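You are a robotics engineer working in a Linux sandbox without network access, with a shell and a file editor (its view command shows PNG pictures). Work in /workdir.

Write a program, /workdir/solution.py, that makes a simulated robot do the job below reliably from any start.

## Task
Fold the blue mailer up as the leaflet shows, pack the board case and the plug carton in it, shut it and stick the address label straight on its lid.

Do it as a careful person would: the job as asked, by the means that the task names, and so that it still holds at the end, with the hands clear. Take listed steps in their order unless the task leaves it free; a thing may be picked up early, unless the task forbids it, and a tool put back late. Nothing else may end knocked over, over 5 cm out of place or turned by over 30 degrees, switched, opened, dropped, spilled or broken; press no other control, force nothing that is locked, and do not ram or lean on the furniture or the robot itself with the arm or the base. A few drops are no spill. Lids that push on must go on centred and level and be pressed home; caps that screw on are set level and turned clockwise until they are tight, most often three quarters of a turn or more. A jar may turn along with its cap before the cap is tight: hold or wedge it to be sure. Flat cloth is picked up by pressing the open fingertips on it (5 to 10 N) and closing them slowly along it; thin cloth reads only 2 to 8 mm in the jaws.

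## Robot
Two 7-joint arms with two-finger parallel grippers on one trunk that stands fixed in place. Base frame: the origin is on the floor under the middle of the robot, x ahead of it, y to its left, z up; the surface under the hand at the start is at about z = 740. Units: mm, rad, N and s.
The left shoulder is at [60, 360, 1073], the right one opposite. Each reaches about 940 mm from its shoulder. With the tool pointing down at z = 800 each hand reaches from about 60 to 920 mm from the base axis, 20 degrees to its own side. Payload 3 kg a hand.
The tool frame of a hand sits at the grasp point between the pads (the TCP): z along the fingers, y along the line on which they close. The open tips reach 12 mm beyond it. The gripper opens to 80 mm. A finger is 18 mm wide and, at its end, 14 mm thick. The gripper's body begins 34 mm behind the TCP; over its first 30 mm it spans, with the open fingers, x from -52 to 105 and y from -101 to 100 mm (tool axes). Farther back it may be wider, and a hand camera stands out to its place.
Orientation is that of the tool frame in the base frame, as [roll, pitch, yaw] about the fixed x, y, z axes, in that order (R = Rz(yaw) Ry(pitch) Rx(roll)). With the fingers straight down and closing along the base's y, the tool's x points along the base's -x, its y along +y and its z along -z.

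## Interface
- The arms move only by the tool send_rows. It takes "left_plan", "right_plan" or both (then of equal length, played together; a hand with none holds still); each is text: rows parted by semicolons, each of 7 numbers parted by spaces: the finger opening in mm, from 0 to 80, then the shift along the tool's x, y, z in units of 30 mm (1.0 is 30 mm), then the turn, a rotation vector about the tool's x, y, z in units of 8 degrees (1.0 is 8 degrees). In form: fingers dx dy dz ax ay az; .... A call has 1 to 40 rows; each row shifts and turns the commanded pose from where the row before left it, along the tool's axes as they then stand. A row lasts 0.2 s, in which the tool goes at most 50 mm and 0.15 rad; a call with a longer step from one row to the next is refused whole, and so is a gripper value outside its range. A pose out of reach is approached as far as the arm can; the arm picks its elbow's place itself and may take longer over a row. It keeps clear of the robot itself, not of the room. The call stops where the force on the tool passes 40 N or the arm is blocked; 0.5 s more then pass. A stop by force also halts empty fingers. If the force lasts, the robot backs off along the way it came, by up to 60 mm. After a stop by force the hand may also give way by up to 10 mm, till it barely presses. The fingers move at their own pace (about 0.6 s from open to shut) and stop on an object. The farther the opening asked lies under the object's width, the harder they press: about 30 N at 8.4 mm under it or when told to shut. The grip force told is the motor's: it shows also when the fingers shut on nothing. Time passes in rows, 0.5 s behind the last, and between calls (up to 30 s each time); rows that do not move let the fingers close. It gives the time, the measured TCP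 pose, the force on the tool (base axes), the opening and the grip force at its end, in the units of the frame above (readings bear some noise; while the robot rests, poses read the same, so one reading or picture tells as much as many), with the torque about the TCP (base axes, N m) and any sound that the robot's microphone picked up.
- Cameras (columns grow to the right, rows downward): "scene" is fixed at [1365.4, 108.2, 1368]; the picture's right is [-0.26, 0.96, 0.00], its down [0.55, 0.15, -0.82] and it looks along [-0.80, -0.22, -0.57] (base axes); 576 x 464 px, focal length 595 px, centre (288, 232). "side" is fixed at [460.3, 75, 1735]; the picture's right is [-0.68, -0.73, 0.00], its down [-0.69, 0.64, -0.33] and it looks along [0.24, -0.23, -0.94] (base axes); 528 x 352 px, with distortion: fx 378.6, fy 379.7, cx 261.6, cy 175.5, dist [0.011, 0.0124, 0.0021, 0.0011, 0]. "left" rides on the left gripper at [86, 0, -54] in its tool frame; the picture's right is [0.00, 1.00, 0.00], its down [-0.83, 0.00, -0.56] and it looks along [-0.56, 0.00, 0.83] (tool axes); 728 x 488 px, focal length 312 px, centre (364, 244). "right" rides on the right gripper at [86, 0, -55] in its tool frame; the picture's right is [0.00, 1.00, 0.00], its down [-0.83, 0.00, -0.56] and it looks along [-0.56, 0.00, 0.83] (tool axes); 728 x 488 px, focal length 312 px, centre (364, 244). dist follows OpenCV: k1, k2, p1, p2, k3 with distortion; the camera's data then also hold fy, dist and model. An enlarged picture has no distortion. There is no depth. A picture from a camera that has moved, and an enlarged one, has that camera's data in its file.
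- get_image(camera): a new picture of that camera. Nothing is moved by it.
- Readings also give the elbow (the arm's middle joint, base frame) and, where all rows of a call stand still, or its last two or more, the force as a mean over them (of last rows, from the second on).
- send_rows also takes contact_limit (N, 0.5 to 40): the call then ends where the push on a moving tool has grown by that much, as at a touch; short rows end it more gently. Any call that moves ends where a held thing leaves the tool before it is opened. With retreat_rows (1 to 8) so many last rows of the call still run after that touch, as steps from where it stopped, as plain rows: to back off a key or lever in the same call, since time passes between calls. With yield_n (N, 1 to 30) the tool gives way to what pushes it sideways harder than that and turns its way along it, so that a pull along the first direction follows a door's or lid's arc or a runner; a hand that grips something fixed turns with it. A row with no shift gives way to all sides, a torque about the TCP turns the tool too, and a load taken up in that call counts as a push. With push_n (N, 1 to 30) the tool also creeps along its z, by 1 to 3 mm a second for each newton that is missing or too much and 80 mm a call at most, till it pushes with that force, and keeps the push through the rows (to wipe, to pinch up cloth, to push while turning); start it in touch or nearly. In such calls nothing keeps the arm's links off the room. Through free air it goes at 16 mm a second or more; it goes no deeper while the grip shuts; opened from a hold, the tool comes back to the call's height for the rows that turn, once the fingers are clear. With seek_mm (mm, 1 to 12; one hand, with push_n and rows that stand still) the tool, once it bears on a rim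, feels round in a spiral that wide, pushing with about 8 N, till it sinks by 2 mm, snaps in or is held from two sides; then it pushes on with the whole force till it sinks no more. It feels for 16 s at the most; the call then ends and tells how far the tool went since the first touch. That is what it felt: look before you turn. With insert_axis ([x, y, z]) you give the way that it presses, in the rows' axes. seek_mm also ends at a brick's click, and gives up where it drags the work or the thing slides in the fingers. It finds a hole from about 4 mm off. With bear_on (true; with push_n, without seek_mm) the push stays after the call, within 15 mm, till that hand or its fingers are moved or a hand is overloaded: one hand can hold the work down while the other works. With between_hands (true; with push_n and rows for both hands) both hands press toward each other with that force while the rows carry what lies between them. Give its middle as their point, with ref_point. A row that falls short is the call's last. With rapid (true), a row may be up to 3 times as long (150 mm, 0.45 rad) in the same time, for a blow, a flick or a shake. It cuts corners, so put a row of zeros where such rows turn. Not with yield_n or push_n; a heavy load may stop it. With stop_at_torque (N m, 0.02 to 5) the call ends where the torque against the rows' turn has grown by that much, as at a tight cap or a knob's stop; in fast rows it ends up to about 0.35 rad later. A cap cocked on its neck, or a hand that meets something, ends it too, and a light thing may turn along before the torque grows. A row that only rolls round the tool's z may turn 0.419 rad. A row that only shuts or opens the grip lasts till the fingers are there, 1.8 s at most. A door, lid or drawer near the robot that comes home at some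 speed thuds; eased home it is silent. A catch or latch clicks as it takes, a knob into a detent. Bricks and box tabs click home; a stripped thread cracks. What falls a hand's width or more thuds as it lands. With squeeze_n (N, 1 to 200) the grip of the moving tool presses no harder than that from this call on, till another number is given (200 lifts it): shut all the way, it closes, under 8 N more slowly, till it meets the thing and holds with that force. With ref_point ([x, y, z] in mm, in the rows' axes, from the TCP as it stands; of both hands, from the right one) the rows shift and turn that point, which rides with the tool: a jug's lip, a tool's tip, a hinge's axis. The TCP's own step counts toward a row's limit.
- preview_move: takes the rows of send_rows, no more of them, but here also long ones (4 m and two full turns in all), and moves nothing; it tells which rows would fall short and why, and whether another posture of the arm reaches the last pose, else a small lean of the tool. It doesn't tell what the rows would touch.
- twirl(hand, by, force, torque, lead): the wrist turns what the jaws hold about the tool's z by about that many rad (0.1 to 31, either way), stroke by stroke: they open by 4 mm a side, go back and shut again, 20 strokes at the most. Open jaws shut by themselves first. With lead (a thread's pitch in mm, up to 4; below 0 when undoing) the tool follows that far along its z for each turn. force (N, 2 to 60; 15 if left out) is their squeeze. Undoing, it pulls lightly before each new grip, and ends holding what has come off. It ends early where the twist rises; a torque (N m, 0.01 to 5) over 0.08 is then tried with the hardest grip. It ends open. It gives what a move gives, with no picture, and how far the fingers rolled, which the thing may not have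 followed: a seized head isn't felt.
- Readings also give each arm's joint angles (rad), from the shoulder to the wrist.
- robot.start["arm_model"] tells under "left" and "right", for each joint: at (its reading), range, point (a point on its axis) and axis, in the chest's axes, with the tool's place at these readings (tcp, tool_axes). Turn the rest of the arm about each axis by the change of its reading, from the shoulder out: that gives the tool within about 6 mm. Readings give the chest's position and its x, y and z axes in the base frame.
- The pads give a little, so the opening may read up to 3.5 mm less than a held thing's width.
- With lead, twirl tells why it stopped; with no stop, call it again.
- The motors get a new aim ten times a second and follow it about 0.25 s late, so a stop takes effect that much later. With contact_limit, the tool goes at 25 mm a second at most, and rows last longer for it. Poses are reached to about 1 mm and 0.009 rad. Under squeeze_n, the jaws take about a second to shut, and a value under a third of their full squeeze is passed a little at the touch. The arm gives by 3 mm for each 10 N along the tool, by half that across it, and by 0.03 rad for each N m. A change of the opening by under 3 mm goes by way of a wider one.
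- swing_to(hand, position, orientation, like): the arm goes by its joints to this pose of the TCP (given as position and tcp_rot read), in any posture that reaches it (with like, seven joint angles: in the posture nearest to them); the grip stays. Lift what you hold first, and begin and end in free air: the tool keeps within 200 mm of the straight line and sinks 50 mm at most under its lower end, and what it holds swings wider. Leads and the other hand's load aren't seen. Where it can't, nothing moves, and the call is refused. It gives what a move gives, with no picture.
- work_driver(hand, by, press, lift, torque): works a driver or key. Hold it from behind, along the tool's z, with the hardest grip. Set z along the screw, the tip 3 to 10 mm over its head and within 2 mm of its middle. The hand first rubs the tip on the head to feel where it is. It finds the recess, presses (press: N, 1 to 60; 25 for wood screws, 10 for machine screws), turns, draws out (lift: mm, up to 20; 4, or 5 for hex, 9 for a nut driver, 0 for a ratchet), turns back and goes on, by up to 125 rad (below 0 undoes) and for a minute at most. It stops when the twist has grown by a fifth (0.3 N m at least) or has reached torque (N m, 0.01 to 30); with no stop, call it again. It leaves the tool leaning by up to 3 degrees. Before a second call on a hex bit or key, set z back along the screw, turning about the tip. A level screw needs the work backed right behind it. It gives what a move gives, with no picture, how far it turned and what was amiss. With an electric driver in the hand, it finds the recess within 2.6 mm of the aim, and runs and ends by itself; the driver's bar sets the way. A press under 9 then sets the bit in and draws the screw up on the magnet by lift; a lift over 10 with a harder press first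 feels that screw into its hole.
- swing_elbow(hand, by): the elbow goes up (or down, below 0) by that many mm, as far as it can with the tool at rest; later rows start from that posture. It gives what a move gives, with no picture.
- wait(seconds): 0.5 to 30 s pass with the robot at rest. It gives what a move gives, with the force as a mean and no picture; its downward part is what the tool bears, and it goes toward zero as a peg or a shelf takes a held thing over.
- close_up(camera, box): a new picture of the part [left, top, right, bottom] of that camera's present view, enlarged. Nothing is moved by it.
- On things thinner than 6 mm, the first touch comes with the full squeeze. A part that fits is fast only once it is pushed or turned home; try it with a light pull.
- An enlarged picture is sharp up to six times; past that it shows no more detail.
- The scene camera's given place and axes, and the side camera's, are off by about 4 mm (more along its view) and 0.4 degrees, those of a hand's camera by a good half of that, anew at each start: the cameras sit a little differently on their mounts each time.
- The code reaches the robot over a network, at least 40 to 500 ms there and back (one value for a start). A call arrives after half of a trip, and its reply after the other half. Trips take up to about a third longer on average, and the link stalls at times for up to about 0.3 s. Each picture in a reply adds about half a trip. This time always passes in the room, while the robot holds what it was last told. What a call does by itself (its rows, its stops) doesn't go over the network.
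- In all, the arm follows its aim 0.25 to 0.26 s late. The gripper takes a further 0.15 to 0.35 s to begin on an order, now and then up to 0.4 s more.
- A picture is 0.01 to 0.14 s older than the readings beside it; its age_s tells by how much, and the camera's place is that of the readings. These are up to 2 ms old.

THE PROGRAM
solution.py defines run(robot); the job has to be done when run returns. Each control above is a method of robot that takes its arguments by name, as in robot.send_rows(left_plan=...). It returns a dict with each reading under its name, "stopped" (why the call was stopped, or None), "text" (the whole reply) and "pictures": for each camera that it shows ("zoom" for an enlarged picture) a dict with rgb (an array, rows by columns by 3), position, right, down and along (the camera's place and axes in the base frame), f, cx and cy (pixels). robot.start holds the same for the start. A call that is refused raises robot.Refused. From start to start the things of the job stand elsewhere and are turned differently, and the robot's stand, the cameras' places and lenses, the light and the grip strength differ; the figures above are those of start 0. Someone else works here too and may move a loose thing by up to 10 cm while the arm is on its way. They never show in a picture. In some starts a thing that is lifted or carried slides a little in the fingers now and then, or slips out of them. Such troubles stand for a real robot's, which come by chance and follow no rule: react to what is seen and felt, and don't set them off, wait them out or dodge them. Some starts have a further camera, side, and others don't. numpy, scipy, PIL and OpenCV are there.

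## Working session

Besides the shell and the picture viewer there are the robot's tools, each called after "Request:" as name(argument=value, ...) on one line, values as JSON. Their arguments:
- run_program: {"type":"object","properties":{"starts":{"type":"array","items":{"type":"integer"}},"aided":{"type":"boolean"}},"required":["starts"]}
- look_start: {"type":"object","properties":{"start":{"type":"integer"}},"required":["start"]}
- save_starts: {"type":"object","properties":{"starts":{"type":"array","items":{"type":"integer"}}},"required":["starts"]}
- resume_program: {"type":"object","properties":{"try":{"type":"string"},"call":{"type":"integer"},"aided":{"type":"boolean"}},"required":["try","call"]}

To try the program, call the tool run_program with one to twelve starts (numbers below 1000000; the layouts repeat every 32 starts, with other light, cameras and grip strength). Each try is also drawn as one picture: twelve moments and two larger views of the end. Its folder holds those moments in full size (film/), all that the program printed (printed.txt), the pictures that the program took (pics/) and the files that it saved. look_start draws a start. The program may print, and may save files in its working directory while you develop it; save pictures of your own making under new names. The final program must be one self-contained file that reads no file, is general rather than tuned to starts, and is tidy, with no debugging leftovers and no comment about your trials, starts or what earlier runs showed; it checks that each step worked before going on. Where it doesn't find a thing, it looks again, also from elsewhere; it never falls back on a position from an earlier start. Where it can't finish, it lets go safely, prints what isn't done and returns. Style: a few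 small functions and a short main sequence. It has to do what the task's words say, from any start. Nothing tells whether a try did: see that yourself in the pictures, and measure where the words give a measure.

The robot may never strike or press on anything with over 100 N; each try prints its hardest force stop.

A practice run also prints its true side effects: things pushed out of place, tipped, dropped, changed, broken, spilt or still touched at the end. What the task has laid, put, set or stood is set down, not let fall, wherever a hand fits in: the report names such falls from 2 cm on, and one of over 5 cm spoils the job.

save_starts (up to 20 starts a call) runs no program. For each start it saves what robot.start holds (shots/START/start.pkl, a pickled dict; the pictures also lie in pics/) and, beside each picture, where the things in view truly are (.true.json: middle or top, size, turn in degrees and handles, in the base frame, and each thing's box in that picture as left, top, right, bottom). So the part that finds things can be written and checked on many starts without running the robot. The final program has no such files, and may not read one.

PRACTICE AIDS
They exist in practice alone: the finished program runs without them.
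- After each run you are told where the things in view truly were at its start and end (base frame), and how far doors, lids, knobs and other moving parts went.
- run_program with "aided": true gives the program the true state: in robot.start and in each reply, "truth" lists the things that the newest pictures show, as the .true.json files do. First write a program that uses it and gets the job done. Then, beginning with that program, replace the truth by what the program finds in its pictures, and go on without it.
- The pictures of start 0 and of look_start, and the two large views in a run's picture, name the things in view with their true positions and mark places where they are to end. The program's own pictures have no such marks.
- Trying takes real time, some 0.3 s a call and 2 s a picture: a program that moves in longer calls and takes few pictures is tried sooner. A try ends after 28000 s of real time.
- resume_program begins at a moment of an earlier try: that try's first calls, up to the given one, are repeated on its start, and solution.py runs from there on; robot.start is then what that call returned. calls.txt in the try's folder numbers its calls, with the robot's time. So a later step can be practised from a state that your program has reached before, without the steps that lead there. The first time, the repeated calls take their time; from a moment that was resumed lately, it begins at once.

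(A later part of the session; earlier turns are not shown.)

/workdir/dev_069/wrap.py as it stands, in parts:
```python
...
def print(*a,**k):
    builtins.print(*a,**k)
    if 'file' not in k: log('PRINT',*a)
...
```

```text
truly, parts that move: blue mailer left front ear turns from 90 (shut) to 0 (open) degrees: -0 at the start, -27.1 to 153.4 on the way, 89.5 at the end; blue mailer front wall turns from 90 (shut) to 0 (open) degrees: 0 at the start, 0 to 146 on the way, 90.7 at the end; blue mailer right lid wing turns from 90 (shut) to 0 (open) degrees: 0 at the start, -2 to 172 on the way, 99 at the end; blue mailer left outer wall turns from 90 (shut) to 0 (open) degrees: -0 at the start, -0 to 90.4 on the way, 89.5 at the end; blue mailer left wall top turns from 90 (shut) to 0 (open) degrees: 0 at the start, 0 to 98.2 on the way, 88.5 at the end; blue mailer tuck flap turns from 90 (shut) to 0 (open) degrees: -0 at the start, -0 to 116.1 on the way, 86.4 at the end; blue mailer left inner wall turns from 90 (shut) to 0 (open) degrees: 0 at the start, 0 to 111 on the way, 90.8 at the end; blue mailer lid turns from 90 (shut) to 0 (open) degrees: -0 at the start, -5.6 to 94.6 on the way, 93 at the end
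The mailer is packed, shut and labelled.

start 172: the program ran to its end; ended at 928 s after 495 calls; force stops 1, the hardest at 40 N; side effects: none; picture: runs/069_start172/film.png
truly, at the start (base frame, mm): blue mailer middle [587.0, 36.0, 741.0], turned 177.0 degrees; board case middle [830.0, -250.0, 748.0], turned 115.0 degrees; blue mailer inside top [587.0, 32.0, 743.0], turned 177.0 degrees; plug carton middle [799.0, -114.0, 748.0], turned 27.0 degrees; address label middle [360.0, -204.0, 815.0], turned -179.0 degrees; leaflet middle [645.0, -433.0, 873.0], turned 180.0 degrees; blue mailer tuck flap middle [573.0, -215.0, 741.0], turned to -0.0 degrees (shut 90.0, open 0.0); blue mailer front wall middle [591.0, 122.0, 741.0], turned to -0.0 degrees (shut 90.0, open 0.0); label feeder middle [360.0, -245.0, 777.0], turned -179.0 degrees; blue mailer right front ear middle [477.0, 127.0, 741.0], turned to -0.0 degrees (shut 90.0, open 0.0); blue mailer left front ear middle [706.0, 115.0, 741.0], turned to -0.0 degrees (shut 90.0, open 0.0); blue mailer lid middle [578.0, -134.0, 741.0], turned to -0.0 degrees (shut 90.0, open 0.0); blue mailer right lid wing middle [474.0, -129.0, 741.0], turned to 0.0 degrees (shut 90.0, open 0.0); blue mailer right outer wall middle [464.0, 43.0, 741.0], turned to -0.0 degrees (shut 90.0, open 0.0); blue mailer left outer wall middle [710.0, 30.0, 741.0], turned to -0.0 degrees (shut 90.0, open 0.0); blue mailer left lid wing middle [681.0, -140.0, 741.0], turned to 0.0 degrees (shut 90.0, open 0.0)
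truly, at the end (base frame, mm): blue mailer middle [556.0, 4.0, 741.0], turned -89.0 degrees; board case middle [557.0, -32.0, 751.0], turned -178.0 degrees; blue mailer inside top [560.0, 4.0, 743.0], turned -89.0 degrees; plug carton middle [557.0, 40.0, 751.0], turned 0.0 degrees; address label middle [562.0, -18.0, 800.0], turned -89.0 degrees; blue mailer left wall top middle [555.0, 94.0, 801.0], turned to 86.0 degrees (shut 90.0, open 0.0); blue mailer left outer wall middle [555.0, 97.0, 771.0], turned to 89.5 degrees (shut 90.0, open 0.0); blue mailer left front ear middle [524.0, 94.0, 769.0], turned to 89.5 degrees (shut 90.0, open 0.0); blue mailer left inner wall middle [555.0, 90.0, 772.0], turned to 93.3 degrees (shut 90.0, open 0.0); blue mailer left lid wing middle [563.0, 82.0, 777.0], turned to 99.5 degrees (shut 90.0, open 0.0); blue mailer left back ear middle [590.0, 94.0, 772.0], turned to 89.4 degrees (shut 90.0, open 0.0); blue mailer right wall top middle [557.0, -86.0, 801.0], turned to 86.0 degrees (shut 90.0, open 0.0); blue mailer right outer wall middle [557.0, -90.0, 771.0], turned to 89.5 degrees (shut 90.0, open 0.0); blue mailer right back ear middle [592.0, -86.0, 772.0], turned to 89.4 degrees (shut 90.0, open 0.0); blue mailer right inner wall middle [557.0, -83.0, 772.0], turned to 93.3 degrees (shut 90.0, open 0.0); blue mailer right lid wing middle [565.0, -75.0, 776.0], turned to 99.1 degrees (shut 90.0, open 0.0)
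truly, parts that move: blue mailer tuck flap turns from 90 (shut) to 0 (open) degrees: -0 at the start, -0 to 112 on the way, 80.5 at the end; blue mailer front wall turns from 90 (shut) to 0 (open) degrees: -0 at the start, -0.1 to 145.3 on the way, 91.1 at the end; blue mailer right front ear turns from 90 (shut) to 0 (open) degrees: -0 at the start, -24.9 to 161.6 on the way, 89.5 at the end; blue mailer left front ear turns from 90 (shut) to 0 (open) degrees: -0 at the start, -24.9 to 150.3 on the way, 89.5 at the end; blue mailer lid turns from 90 (shut) to 0 (open) degrees: -0 at the start, -6.2 to 98.3 on the way, 98.3 at the end; blue mailer right lid wing turns from 90 (shut) to 0 (open) degrees: 0 at the start, -1.7 to 172 on the way, 99.1 at the end; blue mailer right outer wall turns from 90 (shut) to 0 (open) degrees: -0 at the start, -0.6 to 90.5 on the way, 89.5 at the end; blue mailer left outer wall turns from 90 (shut) to 0 (open) degrees: -0 at the start, -0 to 90.5 on the way, 89.5 at the end
The mailer is packed, shut and labelled.

start 175: the program ran to its end; ended at 935 s after 517 calls; force stops 0; side effects: none; picture: runs/069_start175/film.png
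truly, at the start (base frame, mm): blue mailer middle [616.0, 3.0, 741.0], turned -155.0 degrees; board case middle [841.0, -167.0, 748.0], turned -101.0 degrees; blue mailer inside top [617.0, -1.0, 743.0], turned -155.0 degrees; plug carton middle [862.0, -57.0, 748.0], turned -86.0 degrees; address label middle [381.0, -174.0, 815.0], turned 162.0 degrees; blue mailer left front ear middle [684.0, 128.0, 741.0], turned to -0.0 degrees (shut 90.0, open 0.0); blue mailer front wall middle [580.0, 81.0, 741.0], turned to 0.0 degrees (shut 90.0, open 0.0); blue mailer left outer wall middle [727.0, 55.0, 741.0], turned to -0.0 degrees (shut 90.0, open 0.0); blue mailer left wall top middle [757.0, 68.0, 741.0], turned to 0.0 degrees (shut 90.0, open 0.0); label feeder middle [368.0, -213.0, 777.0], turned 162.0 degrees; blue mailer left inner wall middle [786.0, 82.0, 741.0], turned to 0.0 degrees (shut 90.0, open 0.0); blue mailer right front ear middle [476.0, 31.0, 741.0], turned to -0.0 degrees (shut 90.0, open 0.0); leaflet middle [645.0, -433.0, 873.0], turned 180.0 degrees; blue mailer left back ear middle [756.0, -26.0, 741.0], turned to 0.0 degrees (shut 90.0, open 0.0); blue mailer right lid wing middle [594.0, -196.0, 741.0], turned to 0.0 degrees (shut 90.0, open 0.0); blue mailer right outer wall middle [504.0, -49.0, 741.0], turned to -0.0 degrees (shut 90.0, open 0.0)
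truly, at the end (base frame, mm): blue mailer middle [582.0, 5.0, 741.0], turned -90.0 degrees; board case middle [586.0, -29.0, 751.0], turned 180.0 degrees; blue mailer inside top [586.0, 5.0, 743.0], turned -90.0 degrees; plug carton middle [583.0, 43.0, 751.0], turned -179.0 degrees; address label middle [588.0, -15.0, 800.0], turned -90.0 degrees; blue mailer left wall top middle [582.0, 95.0, 801.0], turned to 90.2 degrees (shut 90.0, open 0.0); blue mailer left outer wall middle [582.0, 99.0, 771.0], turned to 89.5 degrees (shut 90.0, open 0.0); blue mailer left front ear middle [551.0, 95.0, 769.0], turned to 89.5 degrees (shut 90.0, open 0.0); blue mailer left inner wall middle [582.0, 92.0, 771.0], turned to 89.1 degrees (shut 90.0, open 0.0); blue mailer left lid wing middle [585.0, 84.0, 777.0], turned to 99.0 degrees (shut 90.0, open 0.0); blue mailer left back ear middle [614.0, 96.0, 770.0], turned to 89.5 degrees (shut 90.0, open 0.0); blue mailer right wall top middle [583.0, -85.0, 801.0], turned to 87.1 degrees (shut 90.0, open 0.0); blue mailer right outer wall middle [583.0, -88.0, 771.0], turned to 89.5 degrees (shut 90.0, open 0.0); blue mailer right back ear middle [615.0, -85.0, 770.0], turned to 89.5 degrees (shut 90.0, open 0.0); blue mailer right inner wall middle [583.0, -81.0, 772.0], turned to 92.2 degrees (shut 90.0, open 0.0); blue mailer right lid wing middle [586.0, -73.0, 777.0], turned to 99.0 degrees (shut 90.0, open 0.0)
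truly, parts that move: blue mailer left front ear turns from 90 (shut) to 0 (open) degrees: -0 at the start, -26.1 to 153 on the way, 89.5 at the end; blue mailer front wall turns from 90 (shut) to 0 (open) degrees: 0 at the start, 0 to 145.7 on the way, 91.1 at the end; blue mailer left outer wall turns from 90 (shut) to 0 (open) degrees: -0 at the start, -0 to 90.4 on the way, 89.5 at the end; blue mailer left wall top turns from 90 (shut) to 0 (open) degrees: 0 at the start, 0 to 99 on the way, 90.2 at the end; blue mailer left inner wall turns from 90 (shut) to 0 (open) degrees: 0 at the start, 0 to 110.7 on the way, 89.1 at the end; blue mailer right front ear turns from 90 (shut) to 0 (open) degrees: -0 at the start, -26.1 to 163.2 on the way, 89.5 at the end; blue mailer left back ear turns from 90 (shut) to 0 (open) degrees: 0 at the start, -74.3 to 154.3 on the way, 89.5 at the end; blue mailer right lid wing turns from 90 (shut) to 0 (open) degrees: 0 at the start, -1.9 to 172 on the way, 99 at the end
The mailer is packed, shut and labelled.

start 176: the program ran to its end; ended at 935 s after 487 calls; force stops 0; side effects: none; picture: runs/069_start176/film.png
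truly, at the start (base frame, mm): blue mailer middle [568.0, -141.0, 741.0], turned -176.0 degrees; board case middle [834.0, -289.0, 748.0], turned 62.0 degrees; blue mailer inside top [568.0, -145.0, 743.0], turned -176.0 degrees; plug carton middle [832.0, -41.0, 748.0], turned 146.0 degrees; address label middle [358.0, -240.0, 815.0], turned 177.0 degrees; leaflet middle [637.0, -525.0, 873.0], turned -179.0 degrees; blue mailer tuck flap middle [584.0, -391.0, 741.0], turned to -0.0 degrees (shut 90.0, open 0.0); blue mailer right lid wing middle [475.0, -318.0, 741.0], turned to 0.0 degrees (shut 90.0, open 0.0); blue mailer lid middle [579.0, -311.0, 741.0], turned to -0.0 degrees (shut 90.0, open 0.0); blue mailer front wall middle [562.0, -55.0, 741.0], turned to 0.0 degrees (shut 90.0, open 0.0); blue mailer left front ear middle [677.0, -49.0, 741.0], turned to -0.0 degrees (shut 90.0, open 0.0); label feeder middle [356.0, -281.0, 777.0], turned 177.0 degrees; blue mailer right front ear middle [448.0, -64.0, 741.0], turned to -0.0 degrees (shut 90.0, open 0.0); blue mailer left outer wall middle [690.0, -133.0, 741.0], turned to -0.0 degrees (shut 90.0, open 0.0); blue mailer left lid wing middle [682.0, -305.0, 741.0], turned to 0.0 degrees (shut 90.0, open 0.0); blue mailer right back ear middle [459.0, -233.0, 741.0], turned to 0.0 degrees (shut 90.0, open 0.0)
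truly, at the end (base frame, mm): blue mailer middle [559.0, -97.0, 741.0], turned -90.0 degrees; board case middle [561.0, -132.0, 751.0], turned 0.0 degrees; plug carton middle [561.0, -60.0, 751.0], turned -179.0 degrees; address label middle [563.0, -117.0, 800.0], turned -89.0 degrees; blue mailer left wall top middle [559.0, -7.0, 801.0], turned to 90.1 degrees (shut 90.0, open 0.0); blue mailer left outer wall middle [559.0, -4.0, 771.0], turned to 89.5 degrees (shut 90.0, open 0.0); blue mailer left front ear middle [528.0, -8.0, 769.0], turned to 89.5 degrees (shut 90.0, open 0.0); blue mailer left inner wall middle [559.0, -11.0, 771.0], turned to 89.2 degrees (shut 90.0, open 0.0); blue mailer left lid wing middle [562.0, -20.0, 777.0], turned to 102.4 degrees (shut 90.0, open 0.0); blue mailer left back ear middle [591.0, -7.0, 770.0], turned to 89.5 degrees (shut 90.0, open 0.0); blue mailer right wall top middle [560.0, -188.0, 801.0], turned to 87.6 degrees (shut 90.0, open 0.0); blue mailer right outer wall middle [560.0, -191.0, 771.0], turned to 89.5 degrees (shut 90.0, open 0.0); blue mailer right back ear middle [592.0, -187.0, 770.0], turned to 89.5 degrees (shut 90.0, open 0.0); blue mailer right inner wall middle [560.0, -184.0, 772.0], turned to 91.7 degrees (shut 90.0, open 0.0); blue mailer right lid wing middle [563.0, -176.0, 777.0], turned to 99.5 degrees (shut 90.0, open 0.0); blue mailer right front ear middle [529.0, -188.0, 769.0], turned to 89.5 degrees (shut 90.0, open 0.0)
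truly, parts that move: blue mailer tuck flap turns from 90 (shut) to 0 (open) degrees: -0 at the start, -0 to 115.7 on the way, 85.5 at the end; blue mailer right lid wing turns from 90 (shut) to 0 (open) degrees: 0 at the start, -1.6 to 172 on the way, 99.5 at the end; blue mailer lid turns from 90 (shut) to 0 (open) degrees: -0 at the start, -6.2 to 95 on the way, 93.9 at the end; blue mailer front wall turns from 90 (shut) to 0 (open) degrees: 0 at the start, 0 to 143.6 on the way, 91 at the end; blue mailer left front ear turns from 90 (shut) to 0 (open) degrees: -0 at the start, -20.3 to 158.5 on the way, 89.5 at the end; blue mailer right front ear turns from 90 (shut) to 0 (open) degrees: -0 at the start, -20.3 to 159.4 on the way, 89.5 at the end; blue mailer left outer wall turns from 90 (shut) to 0 (open) degrees: -0 at the start, -0.1 to 90.4 on the way, 89.5 at the end; blue mailer left lid wing turns from 90 (shut) to 0 (open) degrees: 0 at the start, 0 to 172 on the way, 102.4 at the end
The mailer is packed, shut and labelled.

start 185: the program ran to its end; ended at 973 s after 517 calls; force stops 0; side effects: none; picture: runs/069_start185/film.png
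truly, at the start (base frame, mm): blue mailer middle [596.0, -106.0, 741.0], turned -165.0 degrees; board case middle [814.0, -328.0, 748.0], turned -78.0 degrees; blue mailer inside top [597.0, -110.0, 743.0], turned -165.0 degrees; plug carton middle [861.0, -68.0, 748.0], turned 111.0 degrees; address label middle [357.0, -246.0, 815.0], turned -176.0 degrees; leaflet middle [645.0, -533.0, 873.0], turned 180.0 degrees; blue mailer right front ear middle [463.0, -53.0, 741.0], turned to -0.0 degrees (shut 90.0, open 0.0); blue mailer front wall middle [574.0, -23.0, 741.0], turned to 0.0 degrees (shut 90.0, open 0.0); label feeder middle [360.0, -287.0, 777.0], turned -176.0 degrees; blue mailer right lid wing middle [538.0, -298.0, 741.0], turned to 0.0 degrees (shut 90.0, open 0.0); blue mailer tuck flap middle [659.0, -349.0, 741.0], turned to -0.0 degrees (shut 90.0, open 0.0); blue mailer right outer wall middle [477.0, -137.0, 741.0], turned to -0.0 degrees (shut 90.0, open 0.0); blue mailer right wall top middle [445.0, -145.0, 741.0], turned to 0.0 degrees (shut 90.0, open 0.0); blue mailer right inner wall middle [414.0, -153.0, 741.0], turned to 0.0 degrees (shut 90.0, open 0.0); blue mailer lid middle [639.0, -271.0, 741.0], turned to -0.0 degrees (shut 90.0, open 0.0); blue mailer left front ear middle [686.0, 5.0, 741.0], turned to -0.0 degrees (shut 90.0, open 0.0)
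truly, at the end (base frame, mm): blue mailer middle [557.0, -100.0, 741.0], turned -90.0 degrees; board case middle [558.0, -134.0, 751.0], turned 0.0 degrees; blue mailer inside top [561.0, -100.0, 743.0], turned -90.0 degrees; plug carton middle [559.0, -64.0, 751.0], turned -180.0 degrees; address label middle [561.0, -122.0, 800.0], turned -90.0 degrees; blue mailer left wall top middle [557.0, -10.0, 801.0], turned to 89.4 degrees (shut 90.0, open 0.0); blue mailer left outer wall middle [557.0, -7.0, 771.0], turned to 89.5 degrees (shut 90.0, open 0.0); blue mailer left front ear middle [526.0, -10.0, 769.0], turned to 89.5 degrees (shut 90.0, open 0.0); blue mailer left inner wall middle [557.0, -14.0, 772.0], turned to 89.9 degrees (shut 90.0, open 0.0); blue mailer left lid wing middle [560.0, -22.0, 777.0], turned to 99.1 degrees (shut 90.0, open 0.0); blue mailer left back ear middle [589.0, -10.0, 770.0], turned to 89.5 degrees (shut 90.0, open 0.0); blue mailer right wall top middle [557.0, -191.0, 801.0], turned to 87.8 degrees (shut 90.0, open 0.0); blue mailer right outer wall middle [557.0, -194.0, 771.0], turned to 89.5 degrees (shut 90.0, open 0.0); blue mailer right back ear middle [589.0, -190.0, 770.0], turned to 89.5 degrees (shut 90.0, open 0.0); blue mailer right inner wall middle [557.0, -187.0, 772.0], turned to 91.5 degrees (shut 90.0, open 0.0); blue mailer right lid wing middle [560.0, -179.0, 777.0], turned to 99.4 degrees (shut 90.0, open 0.0)
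truly, parts that move: blue mailer right front ear turns from 90 (shut) to 0 (open) degrees: -0 at the start, -24.4 to 161.4 on the way, 89.5 at the end; blue mailer front wall turns from 90 (shut) to 0 (open) degrees: 0 at the start, -0.1 to 145.1 on the way, 90.8 at the end; blue mailer right lid wing turns from 90 (shut) to 0 (open) degrees: 0 at the start, -1.6 to 172 on the way, 99.4 at the end; blue mailer tuck flap turns from 90 (shut) to 0 (open) degrees: -0 at the start, -0 to 116.1 on the way, 85.9 at the end; blue mailer right outer wall turns from 90 (shut) to 0 (open) degrees: -0 at the start, -0.1 to 90.4 on the way, 89.5 at the end; blue mailer right wall top turns from 90 (shut) to 0 (open) degrees: 0 at the start, -0.5 to 98.4 on the way, 87.8 at the end; blue mailer right inner wall turns from 90 (shut) to 0 (open) degrees: 0 at the start, 0 to 113.3 on the way, 91.5 at the end; blue mailer lid turns from 90 (shut) to 0 (open) degrees: -0 at the start, -5.9 to 94.3 on the way, 93.5 at the end
The mailer is packed, shut and labelled.

start 191: the program ran to its end; ended at 1044 s after 503 calls; force stops 1, the hardest at 40 N; side effects: none; picture: runs/069_start191/film.png
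truly, at the start (base frame, mm): blue mailer middle [639.0, -99.0, 741.0], turned -163.0 degrees; board case middle [847.0, -323.0, 748.0], turned -49.0 degrees; blue mailer inside top [640.0, -103.0, 743.0], turned -163.0 degrees; plug carton middle [909.0, -191.0, 748.0], turned 42.0 degrees; address label middle [413.0, -243.0, 815.0], turned -178.0 degrees; label feeder middle [414.0, -284.0, 777.0], turned -178.0 degrees; blue mailer right lid wing middle [588.0, -293.0, 741.0], turned to 0.0 degrees (shut 90.0, open 0.0); blue mailer right back ear middle [553.0, -213.0, 741.0], turned to 0.0 degrees (shut 90.0, open 0.0); leaflet middle [691.0, -531.0, 873.0], turned 179.0 degrees; blue mailer front wall middle [614.0, -17.0, 741.0], turned to 0.0 degrees (shut 90.0, open 0.0); blue mailer right front ear middle [505.0, -51.0, 741.0], turned to -0.0 degrees (shut 90.0, open 0.0); blue mailer right inner wall middle [459.0, -153.0, 741.0], turned to 0.0 degrees (shut 90.0, open 0.0); blue mailer right wall top middle [490.0, -144.0, 741.0], turned to 0.0 degrees (shut 90.0, open 0.0); blue mailer lid middle [688.0, -262.0, 741.0], turned to -0.0 degrees (shut 90.0, open 0.0); blue mailer tuck flap middle [711.0, -340.0, 741.0], turned to -0.0 degrees (shut 90.0, open 0.0); blue mailer right outer wall middle [521.0, -134.0, 741.0], turned to -0.0 degrees (shut 90.0, open 0.0)
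truly, at the end (base frame, mm): blue mailer middle [611.0, -95.0, 741.0], turned -90.0 degrees; board case middle [614.0, -129.0, 751.0], turned 1.0 degrees; blue mailer inside top [615.0, -95.0, 743.0], turned -90.0 degrees; plug carton middle [610.0, -57.0, 751.0], turned 0.0 degrees; address label middle [612.0, -115.0, 800.0], turned -91.0 degrees; blue mailer left wall top middle [611.0, -4.0, 801.0], turned to 85.3 degrees (shut 90.0, open 0.0); blue mailer left outer wall middle [611.0, -1.0, 771.0], turned to 89.5 degrees (shut 90.0, open 0.0); blue mailer left front ear middle [580.0, -5.0, 769.0], turned to 89.5 degrees (shut 90.0, open 0.0); blue mailer left inner wall middle [611.0, -8.0, 772.0], turned to 94.0 degrees (shut 90.0, open 0.0); blue mailer left lid wing middle [613.0, -16.0, 777.0], turned to 99.1 degrees (shut 90.0, open 0.0); blue mailer left back ear middle [643.0, -4.0, 770.0], turned to 89.5 degrees (shut 90.0, open 0.0); blue mailer right wall top middle [611.0, -185.0, 801.0], turned to 86.9 degrees (shut 90.0, open 0.0); blue mailer right outer wall middle [611.0, -188.0, 771.0], turned to 89.5 degrees (shut 90.0, open 0.0); blue mailer right back ear middle [643.0, -185.0, 770.0], turned to 89.5 degrees (shut 90.0, open 0.0); blue mailer right inner wall middle [611.0, -181.0, 772.0], turned to 92.3 degrees (shut 90.0, open 0.0); blue mailer right lid wing middle [614.0, -173.0, 777.0], turned to 99.9 degrees (shut 90.0, open 0.0)
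truly, parts that move: blue mailer right lid wing turns from 90 (shut) to 0 (open) degrees: 0 at the start, -1.7 to 172 on the way, 99.9 at the end; blue mailer right back ear turns from 90 (shut) to 0 (open) degrees: 0 at the start, -75.3 to 150.4 on the way, 89.5 at the end; blue mailer front wall turns from 90 (shut) to 0 (open) degrees: 0 at the start, -0.1 to 144.2 on the way, 90.9 at the end; blue mailer right front ear turns from 90 (shut) to 0 (open) degrees: -0 at the start, -22.1 to 156.9 on the way, 89.5 at the end; blue mailer right inner wall turns from 90 (shut) to 0 (open) degrees: 0 at the start, 0 to 113.4 on the way, 92.3 at the end; blue mailer right wall top turns from 90 (shut) to 0 (open) degrees: 0 at the start, -1.3 to 99.5 on the way, 86.9 at the end; blue mailer lid turns from 90 (shut) to 0 (open) degrees: -0 at the start, -6 to 94.5 on the way, 93.2 at the end; blue mailer tuck flap turns from 90 (shut) to 0 (open) degrees: -0 at the start, -0 to 115.5 on the way, 86.2 at the end
The mailer is packed, shut and labelled.

start 164: the program ran to its end; ended at 953 s after 482 calls; force stops 0; side effects: none; picture: runs/069_start164/film.png
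truly, at the start (base frame, mm): blue mailer middle [629.0, -22.0, 741.0], turned 160.0 degrees; board case middle [793.0, -232.0, 748.0], turned 128.0 degrees; blue mailer inside top [627.0, -26.0, 743.0], turned 160.0 degrees; plug carton middle [810.0, 75.0, 748.0], turned 42.0 degrees; address label middle [353.0, -140.0, 815.0], turned 179.0 degrees; leaflet middle [645.0, -433.0, 873.0], turned 180.0 degrees; blue mailer tuck flap middle [543.0, -258.0, 741.0], turned to -0.0 degrees (shut 90.0, open 0.0); blue mailer lid middle [571.0, -182.0, 741.0], turned to -0.0 degrees (shut 90.0, open 0.0); blue mailer left lid wing middle [668.0, -218.0, 741.0], turned to 0.0 degrees (shut 90.0, open 0.0); blue mailer back wall middle [599.0, -103.0, 741.0], turned to -0.0 degrees (shut 90.0, open 0.0); blue mailer left back ear middle [708.0, -141.0, 741.0], turned to 0.0 degrees (shut 90.0, open 0.0); blue mailer right lid wing middle [473.0, -147.0, 741.0], turned to 0.0 degrees (shut 90.0, open 0.0); blue mailer front wall middle [658.0, 59.0, 741.0], turned to 0.0 degrees (shut 90.0, open 0.0); blue mailer right front ear middle [550.0, 97.0, 741.0], turned to -0.0 degrees (shut 90.0, open 0.0); blue mailer right back ear middle [492.0, -62.0, 741.0], turned to 0.0 degrees (shut 90.0, open 0.0); label feeder middle [352.0, -181.0, 777.0], turned 179.0 degrees
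truly, at the end (base frame, mm): blue mailer middle [548.0, -2.0, 741.0], turned -87.0 degrees; board case middle [552.0, -40.0, 751.0], turned -176.0 degrees; blue mailer inside top [552.0, -2.0, 743.0], turned -87.0 degrees; plug carton middle [547.0, 35.0, 751.0], turned 3.0 degrees; address label middle [556.0, -24.0, 800.0], turned -87.0 degrees; blue mailer left wall top middle [544.0, 88.0, 801.0], turned to 85.5 degrees (shut 90.0, open 0.0); blue mailer left outer wall middle [544.0, 92.0, 771.0], turned to 89.5 degrees (shut 90.0, open 0.0); blue mailer left front ear middle [513.0, 87.0, 769.0], turned to 89.5 degrees (shut 90.0, open 0.0); blue mailer left inner wall middle [544.0, 84.0, 772.0], turned to 93.8 degrees (shut 90.0, open 0.0); blue mailer left lid wing middle [549.0, 77.0, 777.0], turned to 99.6 degrees (shut 90.0, open 0.0); blue mailer left back ear middle [577.0, 90.0, 771.0], turned to 89.5 degrees (shut 90.0, open 0.0); blue mailer right wall top middle [553.0, -92.0, 801.0], turned to 88.1 degrees (shut 90.0, open 0.0); blue mailer right outer wall middle [553.0, -95.0, 771.0], turned to 89.5 degrees (shut 90.0, open 0.0); blue mailer right back ear middle [586.0, -90.0, 771.0], turned to 89.5 degrees (shut 90.0, open 0.0); blue mailer right inner wall middle [552.0, -88.0, 772.0], turned to 91.2 degrees (shut 90.0, open 0.0); blue mailer lid middle [553.0, -2.0, 798.0], turned to 95.4 degrees (shut 90.0, open 0.0)
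truly, parts that move: blue mailer tuck flap turns from 90 (shut) to 0 (open) degrees: -0 at the start, -0 to 113.3 on the way, 83.7 at the end; blue mailer lid turns from 90 (shut) to 0 (open) degrees: -0 at the start, -5.6 to 95.6 on the way, 95.4 at the end; blue mailer left lid wing turns from 90 (shut) to 0 (open) degrees: 0 at the start, 0 to 172 on the way, 99.6 at the end; blue mailer back wall turns from 90 (shut) to 0 (open) degrees: -0 at the start, -0 to 160.5 on the way, 86.9 at the end; blue mailer left back ear turns from 90 (shut) to 0 (open) degrees: 0 at the start, -72.5 to 147.1 on the way, 89.5 at the end; blue mailer right lid wing turns from 90 (shut) to 0 (open) degrees: 0 at the start, -1.7 to 172 on the way, 98.9 at the end; blue mailer front wall turns from 90 (shut) to 0 (open) degrees: 0 at the start, 0 to 143.8 on the way, 90.9 at the end; blue mailer right front ear turns from 90 (shut) to 0 (open) degrees: -0 at the start, -20.8 to 162.8 on the way, 89.5 at the end
The mailer is packed, shut and labelled.

start 165: the program ran to its end; ended at 890 s after 486 calls; force stops 0; side effects: none; picture: runs/069_start165/film.png
truly, at the start (base frame, mm): blue mailer middle [609.0, -22.0, 741.0], turned -161.0 degrees; board case middle [838.0, -265.0, 748.0], turned -131.0 degrees; blue mailer inside top [610.0, -26.0, 743.0], turned -161.0 degrees; plug carton middle [837.0, -89.0, 748.0], turned -111.0 degrees; address label middle [366.0, -217.0, 815.0], turned 179.0 degrees; leaflet middle [645.0, -433.0, 873.0], turned 180.0 degrees; blue mailer right lid wing middle [568.0, -218.0, 741.0], turned to 0.0 degrees (shut 90.0, open 0.0); blue mailer tuck flap middle [692.0, -259.0, 741.0], turned to -0.0 degrees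 (shut 90.0, open 0.0); blue mailer lid middle [665.0, -183.0, 741.0], turned to -0.0 degrees (shut 90.0, open 0.0); blue mailer right back ear middle [529.0, -140.0, 741.0], turned to 0.0 degrees (shut 90.0, open 0.0); label feeder middle [365.0, -258.0, 777.0], turned 179.0 degrees; blue mailer back wall middle [638.0, -104.0, 741.0], turned to -0.0 degrees (shut 90.0, open 0.0); blue mailer front wall middle [581.0, 59.0, 741.0], turned to 0.0 degrees (shut 90.0, open 0.0); blue mailer left lid wing middle [764.0, -150.0, 741.0], turned to 0.0 degrees (shut 90.0, open 0.0); blue mailer left front ear middle [690.0, 96.0, 741.0], turned to -0.0 degrees (shut 90.0, open 0.0); blue mailer right outer wall middle [493.0, -63.0, 741.0], turned to -0.0 degrees (shut 90.0, open 0.0)
truly, at the end (base frame, mm): blue mailer middle [567.0, 4.0, 741.0], turned -89.0 degrees; board case middle [572.0, -27.0, 751.0], turned -178.0 degrees; blue mailer inside top [571.0, 4.0, 743.0], turned -89.0 degrees; plug carton middle [570.0, 40.0, 751.0], turned -179.0 degrees; address label middle [573.0, -17.0, 800.0], turned -88.0 degrees; blue mailer left wall top middle [565.0, 94.0, 801.0], turned to 88.4 degrees (shut 90.0, open 0.0); blue mailer left outer wall middle [565.0, 97.0, 771.0], turned to 89.5 degrees (shut 90.0, open 0.0); blue mailer left inner wall middle [565.0, 90.0, 772.0], turned to 90.9 degrees (shut 90.0, open 0.0); blue mailer left front ear middle [534.0, 93.0, 769.0], turned to 89.5 degrees (shut 90.0, open 0.0); blue mailer left lid wing middle [568.0, 82.0, 777.0], turned to 99.4 degrees (shut 90.0, open 0.0); blue mailer left back ear middle [597.0, 95.0, 770.0], turned to 89.5 degrees (shut 90.0, open 0.0); blue mailer right wall top middle [568.0,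 -86.0, 801.0], turned to 88.9 degrees (shut 90.0, open 0.0); blue mailer right outer wall middle [568.0, -90.0, 771.0], turned to 89.5 degrees (shut 90.0, open 0.0); blue mailer right back ear middle [600.0, -86.0, 770.0], turned to 89.5 degrees (shut 90.0, open 0.0); blue mailer right inner wall middle [568.0, -82.0, 772.0], turned to 90.4 degrees (shut 90.0, open 0.0); blue mailer right lid wing middle [571.0, -75.0, 777.0], turned to 99.0 degrees (shut 90.0, open 0.0)
truly, parts that move: blue mailer right lid wing turns from 90 (shut) to 0 (open) degrees: 0 at the start, -2.7 to 172 on the way, 99 at the end; blue mailer tuck flap turns from 90 (shut) to 0 (open) degrees: -0 at the start, -0 to 115.2 on the way, 85.7 at the end; blue mailer lid turns from 90 (shut) to 0 (open) degrees: -0 at the start, -5.5 to 94 on the way, 93.6 at the end; blue mailer right back ear turns from 90 (shut) to 0 (open) degrees: 0 at the start, -73.6 to 149.2 on the way, 89.5 at the end; blue mailer back wall turns from 90 (shut) to 0 (open) degrees: -0 at the start, -0 to 160.8 on the way, 88.8 at the end; blue mailer front wall turns from 90 (shut) to 0 (open) degrees: 0 at the start, 0 to 144.6 on the way, 90.7 at the end; blue mailer left lid wing turns from 90 (shut) to 0 (open) degrees: 0 at the start, 0 to 172 on the way, 99.4 at the end; blue mailer left front ear turns from 90 (shut) to 0 (open) degrees: -0 at the start, -23 to 154.1 on the way, 89.5 at the end
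The mailer is packed, shut and labelled.

start 170: the program ran to its end; ended at 961 s after 485 calls; force stops 0; side effects: none; picture: runs/069_start170/film.png
truly, at the start (base frame, mm): blue mailer middle [639.0, -13.0, 741.0], turned 174.0 degrees; board case middle [830.0, -219.0, 748.0], turned 111.0 degrees; blue mailer inside top [639.0, -17.0, 743.0], turned 174.0 degrees; plug carton middle [906.0, -125.0, 748.0], turned -159.0 degrees; address label middle [398.0, -223.0, 815.0], turned -178.0 degrees; blue mailer right front ear middle [535.0, 84.0, 741.0], turned to -0.0 degrees (shut 90.0, open 0.0); label feeder middle [400.0, -264.0, 777.0], turned -178.0 degrees; blue mailer front wall middle [649.0, 73.0, 741.0], turned to 0.0 degrees (shut 90.0, open 0.0); blue mailer right outer wall middle [517.0, 1.0, 741.0], turned to -0.0 degrees (shut 90.0, open 0.0); blue mailer right wall top middle [485.0, 5.0, 741.0], turned to 0.0 degrees (shut 90.0, open 0.0); blue mailer right inner wall middle [452.0, 8.0, 741.0], turned to 0.0 degrees (shut 90.0, open 0.0); leaflet middle [697.0, -431.0, 873.0], turned -179.0 degrees; blue mailer tuck flap middle [612.0, -262.0, 741.0], turned to -0.0 degrees (shut 90.0, open 0.0); blue mailer right lid wing middle [518.0, -171.0, 741.0], turned to 0.0 degrees (shut 90.0, open 0.0); blue mailer right back ear middle [516.0, -84.0, 741.0], turned to 0.0 degrees (shut 90.0, open 0.0); blue mailer left front ear middle [763.0, 59.0, 741.0], turned to -0.0 degrees (shut 90.0, open 0.0)
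truly, at the end (base frame, mm): blue mailer middle [598.0, 4.0, 741.0], turned -89.0 degrees; board case middle [601.0, -31.0, 751.0], turned -178.0 degrees; blue mailer inside top [602.0, 4.0, 743.0], turned -89.0 degrees; plug carton middle [597.0, 41.0, 751.0], turned -179.0 degrees; address label middle [603.0, -17.0, 800.0], turned -88.0 degrees; blue mailer left wall top middle [597.0, 95.0, 801.0], turned to 86.6 degrees (shut 90.0, open 0.0); blue mailer left outer wall middle [597.0, 98.0, 771.0], turned to 89.5 degrees (shut 90.0, open 0.0); blue mailer left front ear middle [566.0, 94.0, 769.0], turned to 89.5 degrees (shut 90.0, open 0.0); blue mailer left inner wall middle [597.0, 91.0, 772.0], turned to 92.6 degrees (shut 90.0, open 0.0); blue mailer left lid wing middle [601.0, 83.0, 777.0], turned to 99.0 degrees (shut 90.0, open 0.0); blue mailer left back ear middle [630.0, 95.0, 771.0], turned to 89.5 degrees (shut 90.0, open 0.0); blue mailer right wall top middle [599.0, -86.0, 801.0], turned to 89.4 degrees (shut 90.0, open 0.0); blue mailer right outer wall middle [599.0, -89.0, 771.0], turned to 89.5 degrees (shut 90.0, open 0.0); blue mailer right back ear middle [632.0, -85.0, 771.0], turned to 89.5 degrees (shut 90.0, open 0.0); blue mailer right inner wall middle [599.0, -82.0, 772.0], turned to 89.9 degrees (shut 90.0, open 0.0); blue mailer right lid wing middle [603.0, -74.0, 777.0], turned to 99.5 degrees (shut 90.0, open 0.0)
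truly, parts that move: blue mailer right front ear turns from 90 (shut) to 0 (open) degrees: -0 at the start, -20 to 162 on the way, 89.5 at the end; blue mailer front wall turns from 90 (shut) to 0 (open) degrees: 0 at the start, 0 to 143.5 on the way, 91 at the end; blue mailer right outer wall turns from 90 (shut) to 0 (open) degrees: -0 at the start, -0 to 90.5 on the way, 89.5 at the end; blue mailer right wall top turns from 90 (shut) to 0 (open) degrees: 0 at the start, -0.4 to 98.9 on the way, 89.4 at the end; blue mailer right inner wall turns from 90 (shut) to 0 (open) degrees: 0 at the start, 0 to 105.7 on the way, 89.9 at the end; blue mailer tuck flap turns from 90 (shut) to 0 (open) degrees: -0 at the start, -0 to 116.1 on the way, 84.9 at the end; blue mailer right lid wing turns from 90 (shut) to 0 (open) degrees: 0 at the start, -1.9 to 172 on the way, 99.5 at the end; blue mailer right back ear turns from 90 (shut) to 0 (open) degrees: 0 at the start, -73.8 to 151.3 on the way, 89.5 at the end
The mailer is packed, shut and labelled.

start 187: the program crashed; ended at 149 s after 76 calls; force stops 0; side effects: ship box lid is still touched; picture: runs/069_start187/film.png
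truly, at the start (base frame, mm): blue mailer middle [508.0, 351.0, 741.0], turned -118.0 degrees; board case middle [835.0, 338.0, 748.0], turned -101.0 degrees; blue mailer inside top [511.0, 349.0, 743.0], turned -118.0 degrees; plug carton middle [660.0, 599.0, 748.0], turned -92.0 degrees; address label middle [490.0, 87.0, 815.0], turned -112.0 degrees; label feeder middle [528.0, 72.0, 777.0], turned -112.0 degrees; blue mailer right lid wing middle [610.0, 179.0, 741.0], turned to 0.0 degrees (shut 90.0, open 0.0); blue mailer right back ear middle [529.0, 210.0, 741.0], turned to 0.0 degrees (shut 90.0, open 0.0); blue mailer right inner wall middle [420.0, 185.0, 741.0], turned to 0.0 degrees (shut 90.0, open 0.0); blue mailer right wall top middle [435.0, 213.0, 741.0], turned to 0.0 degrees (shut 90.0, open 0.0); blue mailer right outer wall middle [450.0, 242.0, 741.0], turned to -0.0 degrees (shut 90.0, open 0.0); blue mailer front wall middle [432.0, 391.0, 741.0], turned to 0.0 degrees (shut 90.0, open 0.0); blue mailer lid middle [658.0, 271.0, 741.0], turned to -0.0 degrees (shut 90.0, open 0.0); blue mailer tuck flap middle [730.0, 233.0, 741.0], turned to -0.0 degrees (shut 90.0, open 0.0); leaflet middle [875.0, 130.0, 873.0], turned -133.0 degrees; blue mailer right front ear middle [379.0, 289.0, 741.0], turned to -0.0 degrees (shut 90.0, open 0.0)
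truly, at the end (base frame, mm): blue mailer middle [515.0, 350.0, 742.0], turned -122.0 degrees; board case middle [835.0, 338.0, 748.0], turned -101.0 degrees; blue mailer inside top [518.0, 347.0, 743.0], turned -122.0 degrees; plug carton middle [660.0, 599.0, 748.0], turned -92.0 degrees; address label middle [490.0, 87.0, 815.0], turned -112.0 degrees; blue mailer back wall middle [585.0, 306.0, 757.0], turned to 30.5 degrees (shut 90.0, open 0.0); blue mailer front wall middle [443.0, 394.0, 749.0], turned to 13.5 degrees (shut 90.0, open 0.0); blue mailer lid middle [646.0, 268.0, 799.0], turned to 0.2 degrees (shut 90.0, open 0.0); blue mailer right back ear middle [523.0, 210.0, 756.0], turned to 1.3 degrees (shut 90.0, open 0.0); blue mailer right lid wing middle [592.0, 179.0, 800.0], turned to 0.2 degrees (shut 90.0, open 0.0); blue mailer left front ear middle [504.0, 491.0, 748.0], turned to -0.0 degrees (shut 90.0, open 0.0); blue mailer right outer wall middle [450.0, 245.0, 742.0], turned to 0.5 degrees (shut 90.0, open 0.0); blue mailer tuck flap middle [705.0, 231.0, 840.0], turned to -0.0 degrees (shut 90.0, open 0.0); blue mailer right wall top middle [433.0, 217.0, 742.0], turned to -0.0 degrees (shut 90.0, open 0.0); blue mailer right front ear middle [383.0, 296.0, 749.0], turned to 1.2 degrees (shut 90.0, open 0.0); blue mailer left lid wing middle [701.0, 356.0, 800.0], turned to 0.0 degrees (shut 90.0, open 0.0)
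truly, parts that move: blue mailer right lid wing turns from 90 (shut) to 0 (open) degrees: 0 at the start, 0 to 0.2 on the way, 0.2 at the end; blue mailer right back ear turns from 90 (shut) to 0 (open) degrees: 0 at the start, 0 to 2 on the way, 1.3 at the end; blue mailer right inner wall turns from 90 (shut) to 0 (open) degrees: 0 at the start, 0 to 0 on the way, -0 at the end; blue mailer right wall top turns from 90 (shut) to 0 (open) degrees: 0 at the start, 0 to 0 on the way, -0 at the end; blue mailer right outer wall turns from 90 (shut) to 0 (open) degrees: -0 at the start, -0 to 4.2 on the way, 0.5 at the end; blue mailer front wall turns from 90 (shut) to 0 (open) degrees: 0 at the start, 0 to 38.3 on the way, 13.5 at the end; blue mailer lid turns from 90 (shut) to 0 (open) degrees: -0 at the start, -0 to 0.4 on the way, 0.2 at the end; blue mailer tuck flap turns from 90 (shut) to 0 (open) degrees: -0 at the start, -0 to -0 on the way, -0 at the end
Trouble in raising the front wall: the front wall has sprung back
Traceback (most recent call last):
  File "solution.py", line 1406, in run
    spy=Spy(robot); instrument(spy); real_run(spy); snap_end(spy)
                                     ~~~~~~~~^^^^^
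  File "solution.py", line 1286, in run
    step(arms, eyes, *details)
    ~~~~^^^^^^^^^^^^^^^^^^^^^^
  File "solution.py", line 1399, in job
    try: f(arms,eyes,*d)
         ~^^^^^^^^^^^^^^
  File "solution.py", line 1005, in fold_front
    arms.go(holder, hold(-74, 5.5, 22), *STILL, step=4)
                    ^^^^
NameError: name 'hold' is not defined. Did you mean: 'holder'?
```

```bash
cd /workdir && cat > dev/undef.py <<'E'
import symtable,builtins,ast,sys
src=''.join(open(f'/workdir/dev/{f}.py').read() for f in('core','eyes','job','steps'))
top=symtable.symtable(src,'s','exec'); G={s.get_name() for s in top.get_symbols() if s.is_assigned() or s.is_imported() or s.is_namespace()}
leak={'s','name','parent','x','outline'}; used=set()
def walk(t):
    for s in t.get_symbols():
        if s.is_referenced() and (s.is_global()): 
            used.add(s.get_name())
            if (s.get_name() not in G or (s.get_name() in leak and t is not top)) and not hasattr(builtins,s.get_name()): print('UNDEF',t.get_name(),s.get_name())
        if t.get_type()=='function' and s.is_local() and not s.is_referenced() and s.get_name() not in('_','.0') and not any(s.get_name() in [x.get_name() for x in c.get_symbols()] for c in t.get_children()): print('unused',t.get_name(),s.get_name())
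    for c in t.get_children(): walk(c)
walk(top); print('unused globals',G-used)
E
python3 dev/undef.py; RUN=069 ./lc 187 16 76 190 | cut -c1-190
```

```text
unused errors points
unused errors normals
unused flat_guesses places
unused flat_guesses u
unused find self
unused lift_edge arc
unused slide p
unused slide R
unused slide turn
unused slide end
unused look_round target
unused look_round posts
unused look_round heading
unused survey shift
unused survey x
unused survey y
unused survey z
unused survey turn
UNDEF fold_front hold
unused globals {'trace', 'run', '_', 'HINGE_X'}
SEE address label cpu1 (489,89,68) err(-1,2,0.2) [0.79, 0.47, 0.83]
STEP 1 fold_front() call 16 t16 table [274 309] 44
#17 approach_blank t24 L[25 133 58] g0 f[0 -0 1] R[-40 -73 62] g0 f[-0 0 0] 
#18 raise_elbow<approach_blank elbow left t26 [ 0 0 -1 2 0 0 0] -> [ 0 0 -0 2 0 0 0] 
SEE mailer True cpu0 (508,351,62) err(-0,0,0.1) front=-1 back=0 lid=-0 flap=1 
#22 crease_back t29 L[25 132 8] g0 f[-0 -0 0] R[-39 -74 14] g0 f[-0 -0 0] 
#23 raise_elbow<crease_back elbow left t30 [ 0 0 -0 2 1 0 -0] -> [ 0 0 -0 2 1 0 0] 
#24 stand<crease_back t32 L[24 134 0] g0 f[-0 -0 -0] 
#25 stand<crease_back t34 L[24 134 0] g0 f[-1 0 3 ] 
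#26 stand<crease_back t35 L[24 134 0] g0 f[-3 0 7] 
#27 press<crease_back t37 R[-39 -74 7] g0 f[-1 1 8] M[508,351,742]/62/0 
#28 bear<press t38 R[-39 -74 6] g0 f[-2 2 10] 
#29 bear<press t40 R[-39 -74 6] g0 f[-5 1 14] 
#30 bear<press t41 R[-39 -74 6] g0 f[-5 0 14] 
#31 bear<press t43 R[-39 -74 6] g0 f[-2 1 13] 
#32 lift_edge<crease_back t44 L[24 127 0] g0 f[0 0 -0] fr[-2 1 14] 
#33 nudge<lift_edge t46 L[24 127 0] g0 f[-1 5 2] fr[-2 1 14] 
#34 nudge<lift_edge t47 L[24 127 0] g0 f[-0 5 0] fr[-3 1 13] 
#35 lift_edge<crease_back t50 L[25 105 82] g0 f[1 5 1] fr[-2 0 14] B=26 F=6 M[514,348,767]/62/27 
#36 lift_edge<crease_back t53 L[24 134 1 ] g0 f[0 -0 -0] fr[-1 1 12] B=4 F=1 M[509,351,746]/62/4 
#37 lift_edge<crease_back t55 L[24 128 1 ] g0 f[0 0 -0] fr[0 -1 13] 
#38 nudge<lift_edge t57 L[24 125 0] g0 f[-2 2 0] fr[-1 1 13] 
#39 nudge<lift_edge t58 L[24 125 0] g0 f[-0 4 -0] fr[-2 0 13] 
#40 lift_edge<crease_back t63 L[23 -29 152] g0 f[-1 3 1] fr[4 -1 13] B=82 F=8 Or=2 M[553,329,797]/61/82 
#41 crease_back t66 L[25 150 61 ] g0 f[-1 0 0] fr[0 1 15] B=34 F=1 M[518,347,774]/61/35 
#42 raise_front t69 L[23 105 41] g0 f[1 -0 -0] R[-54 7 59] g0 f[0 -0 0] M[518,347,774]/61/34 
#43 raise_front t73 L[25 105 28] g0 f[1 1 -4] R[-55 11 18] g0 f[-0 2 10] B=32 F=14 Or=4 M[513,350,757]/59/10 ebr=2 
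#44 raise_elbow<raise_front elbow left t74 [ 0 0 -0 2 1 0 -0] -> [ 0 0 -0 2 1 0 -0] 
#45 press<raise_front t76 fl[1 2 -3] R[-53 11 7] g0 f[-1 1 13] F=35 M[515,351,747]/58/4 
#46 bear<press t78 fl[0 0 -4] R[-53 11 6] g0 f[0 1 13] M[515,351,745]/58/2 
#47 bear<press t79 fl[1 1 -3] R[-53 11 5] g0 f[-0 1 14] F=38 Or=1 M[515,351,742]/58/0 
#48 bear<press t80 R[-53 11 5] g0 f[-2 1 16] F=16 M[515,351,741]/58/0 
#49 raise_front t85 L[24 105 29] g0 f[0 0 1 ] fr[-2 1 17] 
#50 raise_elbow<raise_front elbow left t86 [ 0 0 -0 2 1 0 -0] -> [ 0 0 -0 2 1 0 -0] 
#51 raise_front t89 R[-55 -32 14] g0 f[-0 -0 -0] M[515,350,741]/58/0 
#52 press<raise_front t91 R[-55 -32 4] g0 f[-6 1 12 ] 
#53 bear<press t92 R[-55 -32 4] g0 f[-6 1 15] 
#54 bear<press t94 R[-55 -32 4] g0 f[-4 1 16] 
#55 bear<press t95 R[-55 -32 4] g0 f[-3 1 20] 
#56 raise_front t101 L[24 30 13] g0 f[0 2 2] fr[-3 1 20] B=30 F=14 
#57 raise_elbow<raise_front elbow left t102 [ 0 0 -0 2 2 0 -0] -> [ 0 0 -0 2 2 0 -0] 
#58 raise_front t103 L[24 30 13] g0 f[0 2 1] fr[-2 1 19] 
#59 raise_elbow<raise_front elbow left t104 [ 0 0 -0 2 2 0 -0] -> [ 0 0 -0 2 2 0 -0] 
#60 raise_front wait 
#61 raise_front t129 L[24 124 90] g0 f[0 0 0 ] fr[-1 0 19] 
#62 raise_front t132 R[-120 -198 261] g0 f[-0 1 0] M[515,350,742]/58/0 
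SEE mailer True cpu0 (515,349,58) err(-0,-1,0.1) front=13 back=31 lid=-1 flap=1 
PRINT Trouble in raising the front wall: the front wall has sprung back
#66 back_off t135 L[409 430 90 ] g12 f[-0 -0 -0] 
#67 back_off t139 L[392 447 122] g80 f[0 0 1 ] 
#68 back_off t141 R[627 151 262] g12 f[0 0 0] 
#69 back_off t143 R[627 151 262] g80 f[0 -0 -0] 
SEE mailer True cpu0 (515,349,58) err(-0,-1,0.1) front=13 back=31 lid=-1 flap=1 side+=0 side-=0 
STEP 1 fold_front() call 72 t143 table [274 309] 44
#73 approach_blank t148 L[24 136 60] g0 f[0 0 -0] R[-38 -74 60] g0 f[-0 -0 0] 
SEE mailer True cpu0 (515,349,58) err(-0,-1,0.2) front=13 back=31 lid=-0 flap=0 side+=0 side-=0 
Traceback (most recent call last):
 File "solution.py", line 1399, in job
 try: f(arms,eyes,*d)
 ~^^^^^^^^^^^^^^
 File "solution.py", line 1005, in fold_front
 arms.go(holder, hold(-74, 5.5, 22), *STILL, step=4)
 ^^^^
NameError: name 'hold' is not defined. Did you mean: 'holder'?
```

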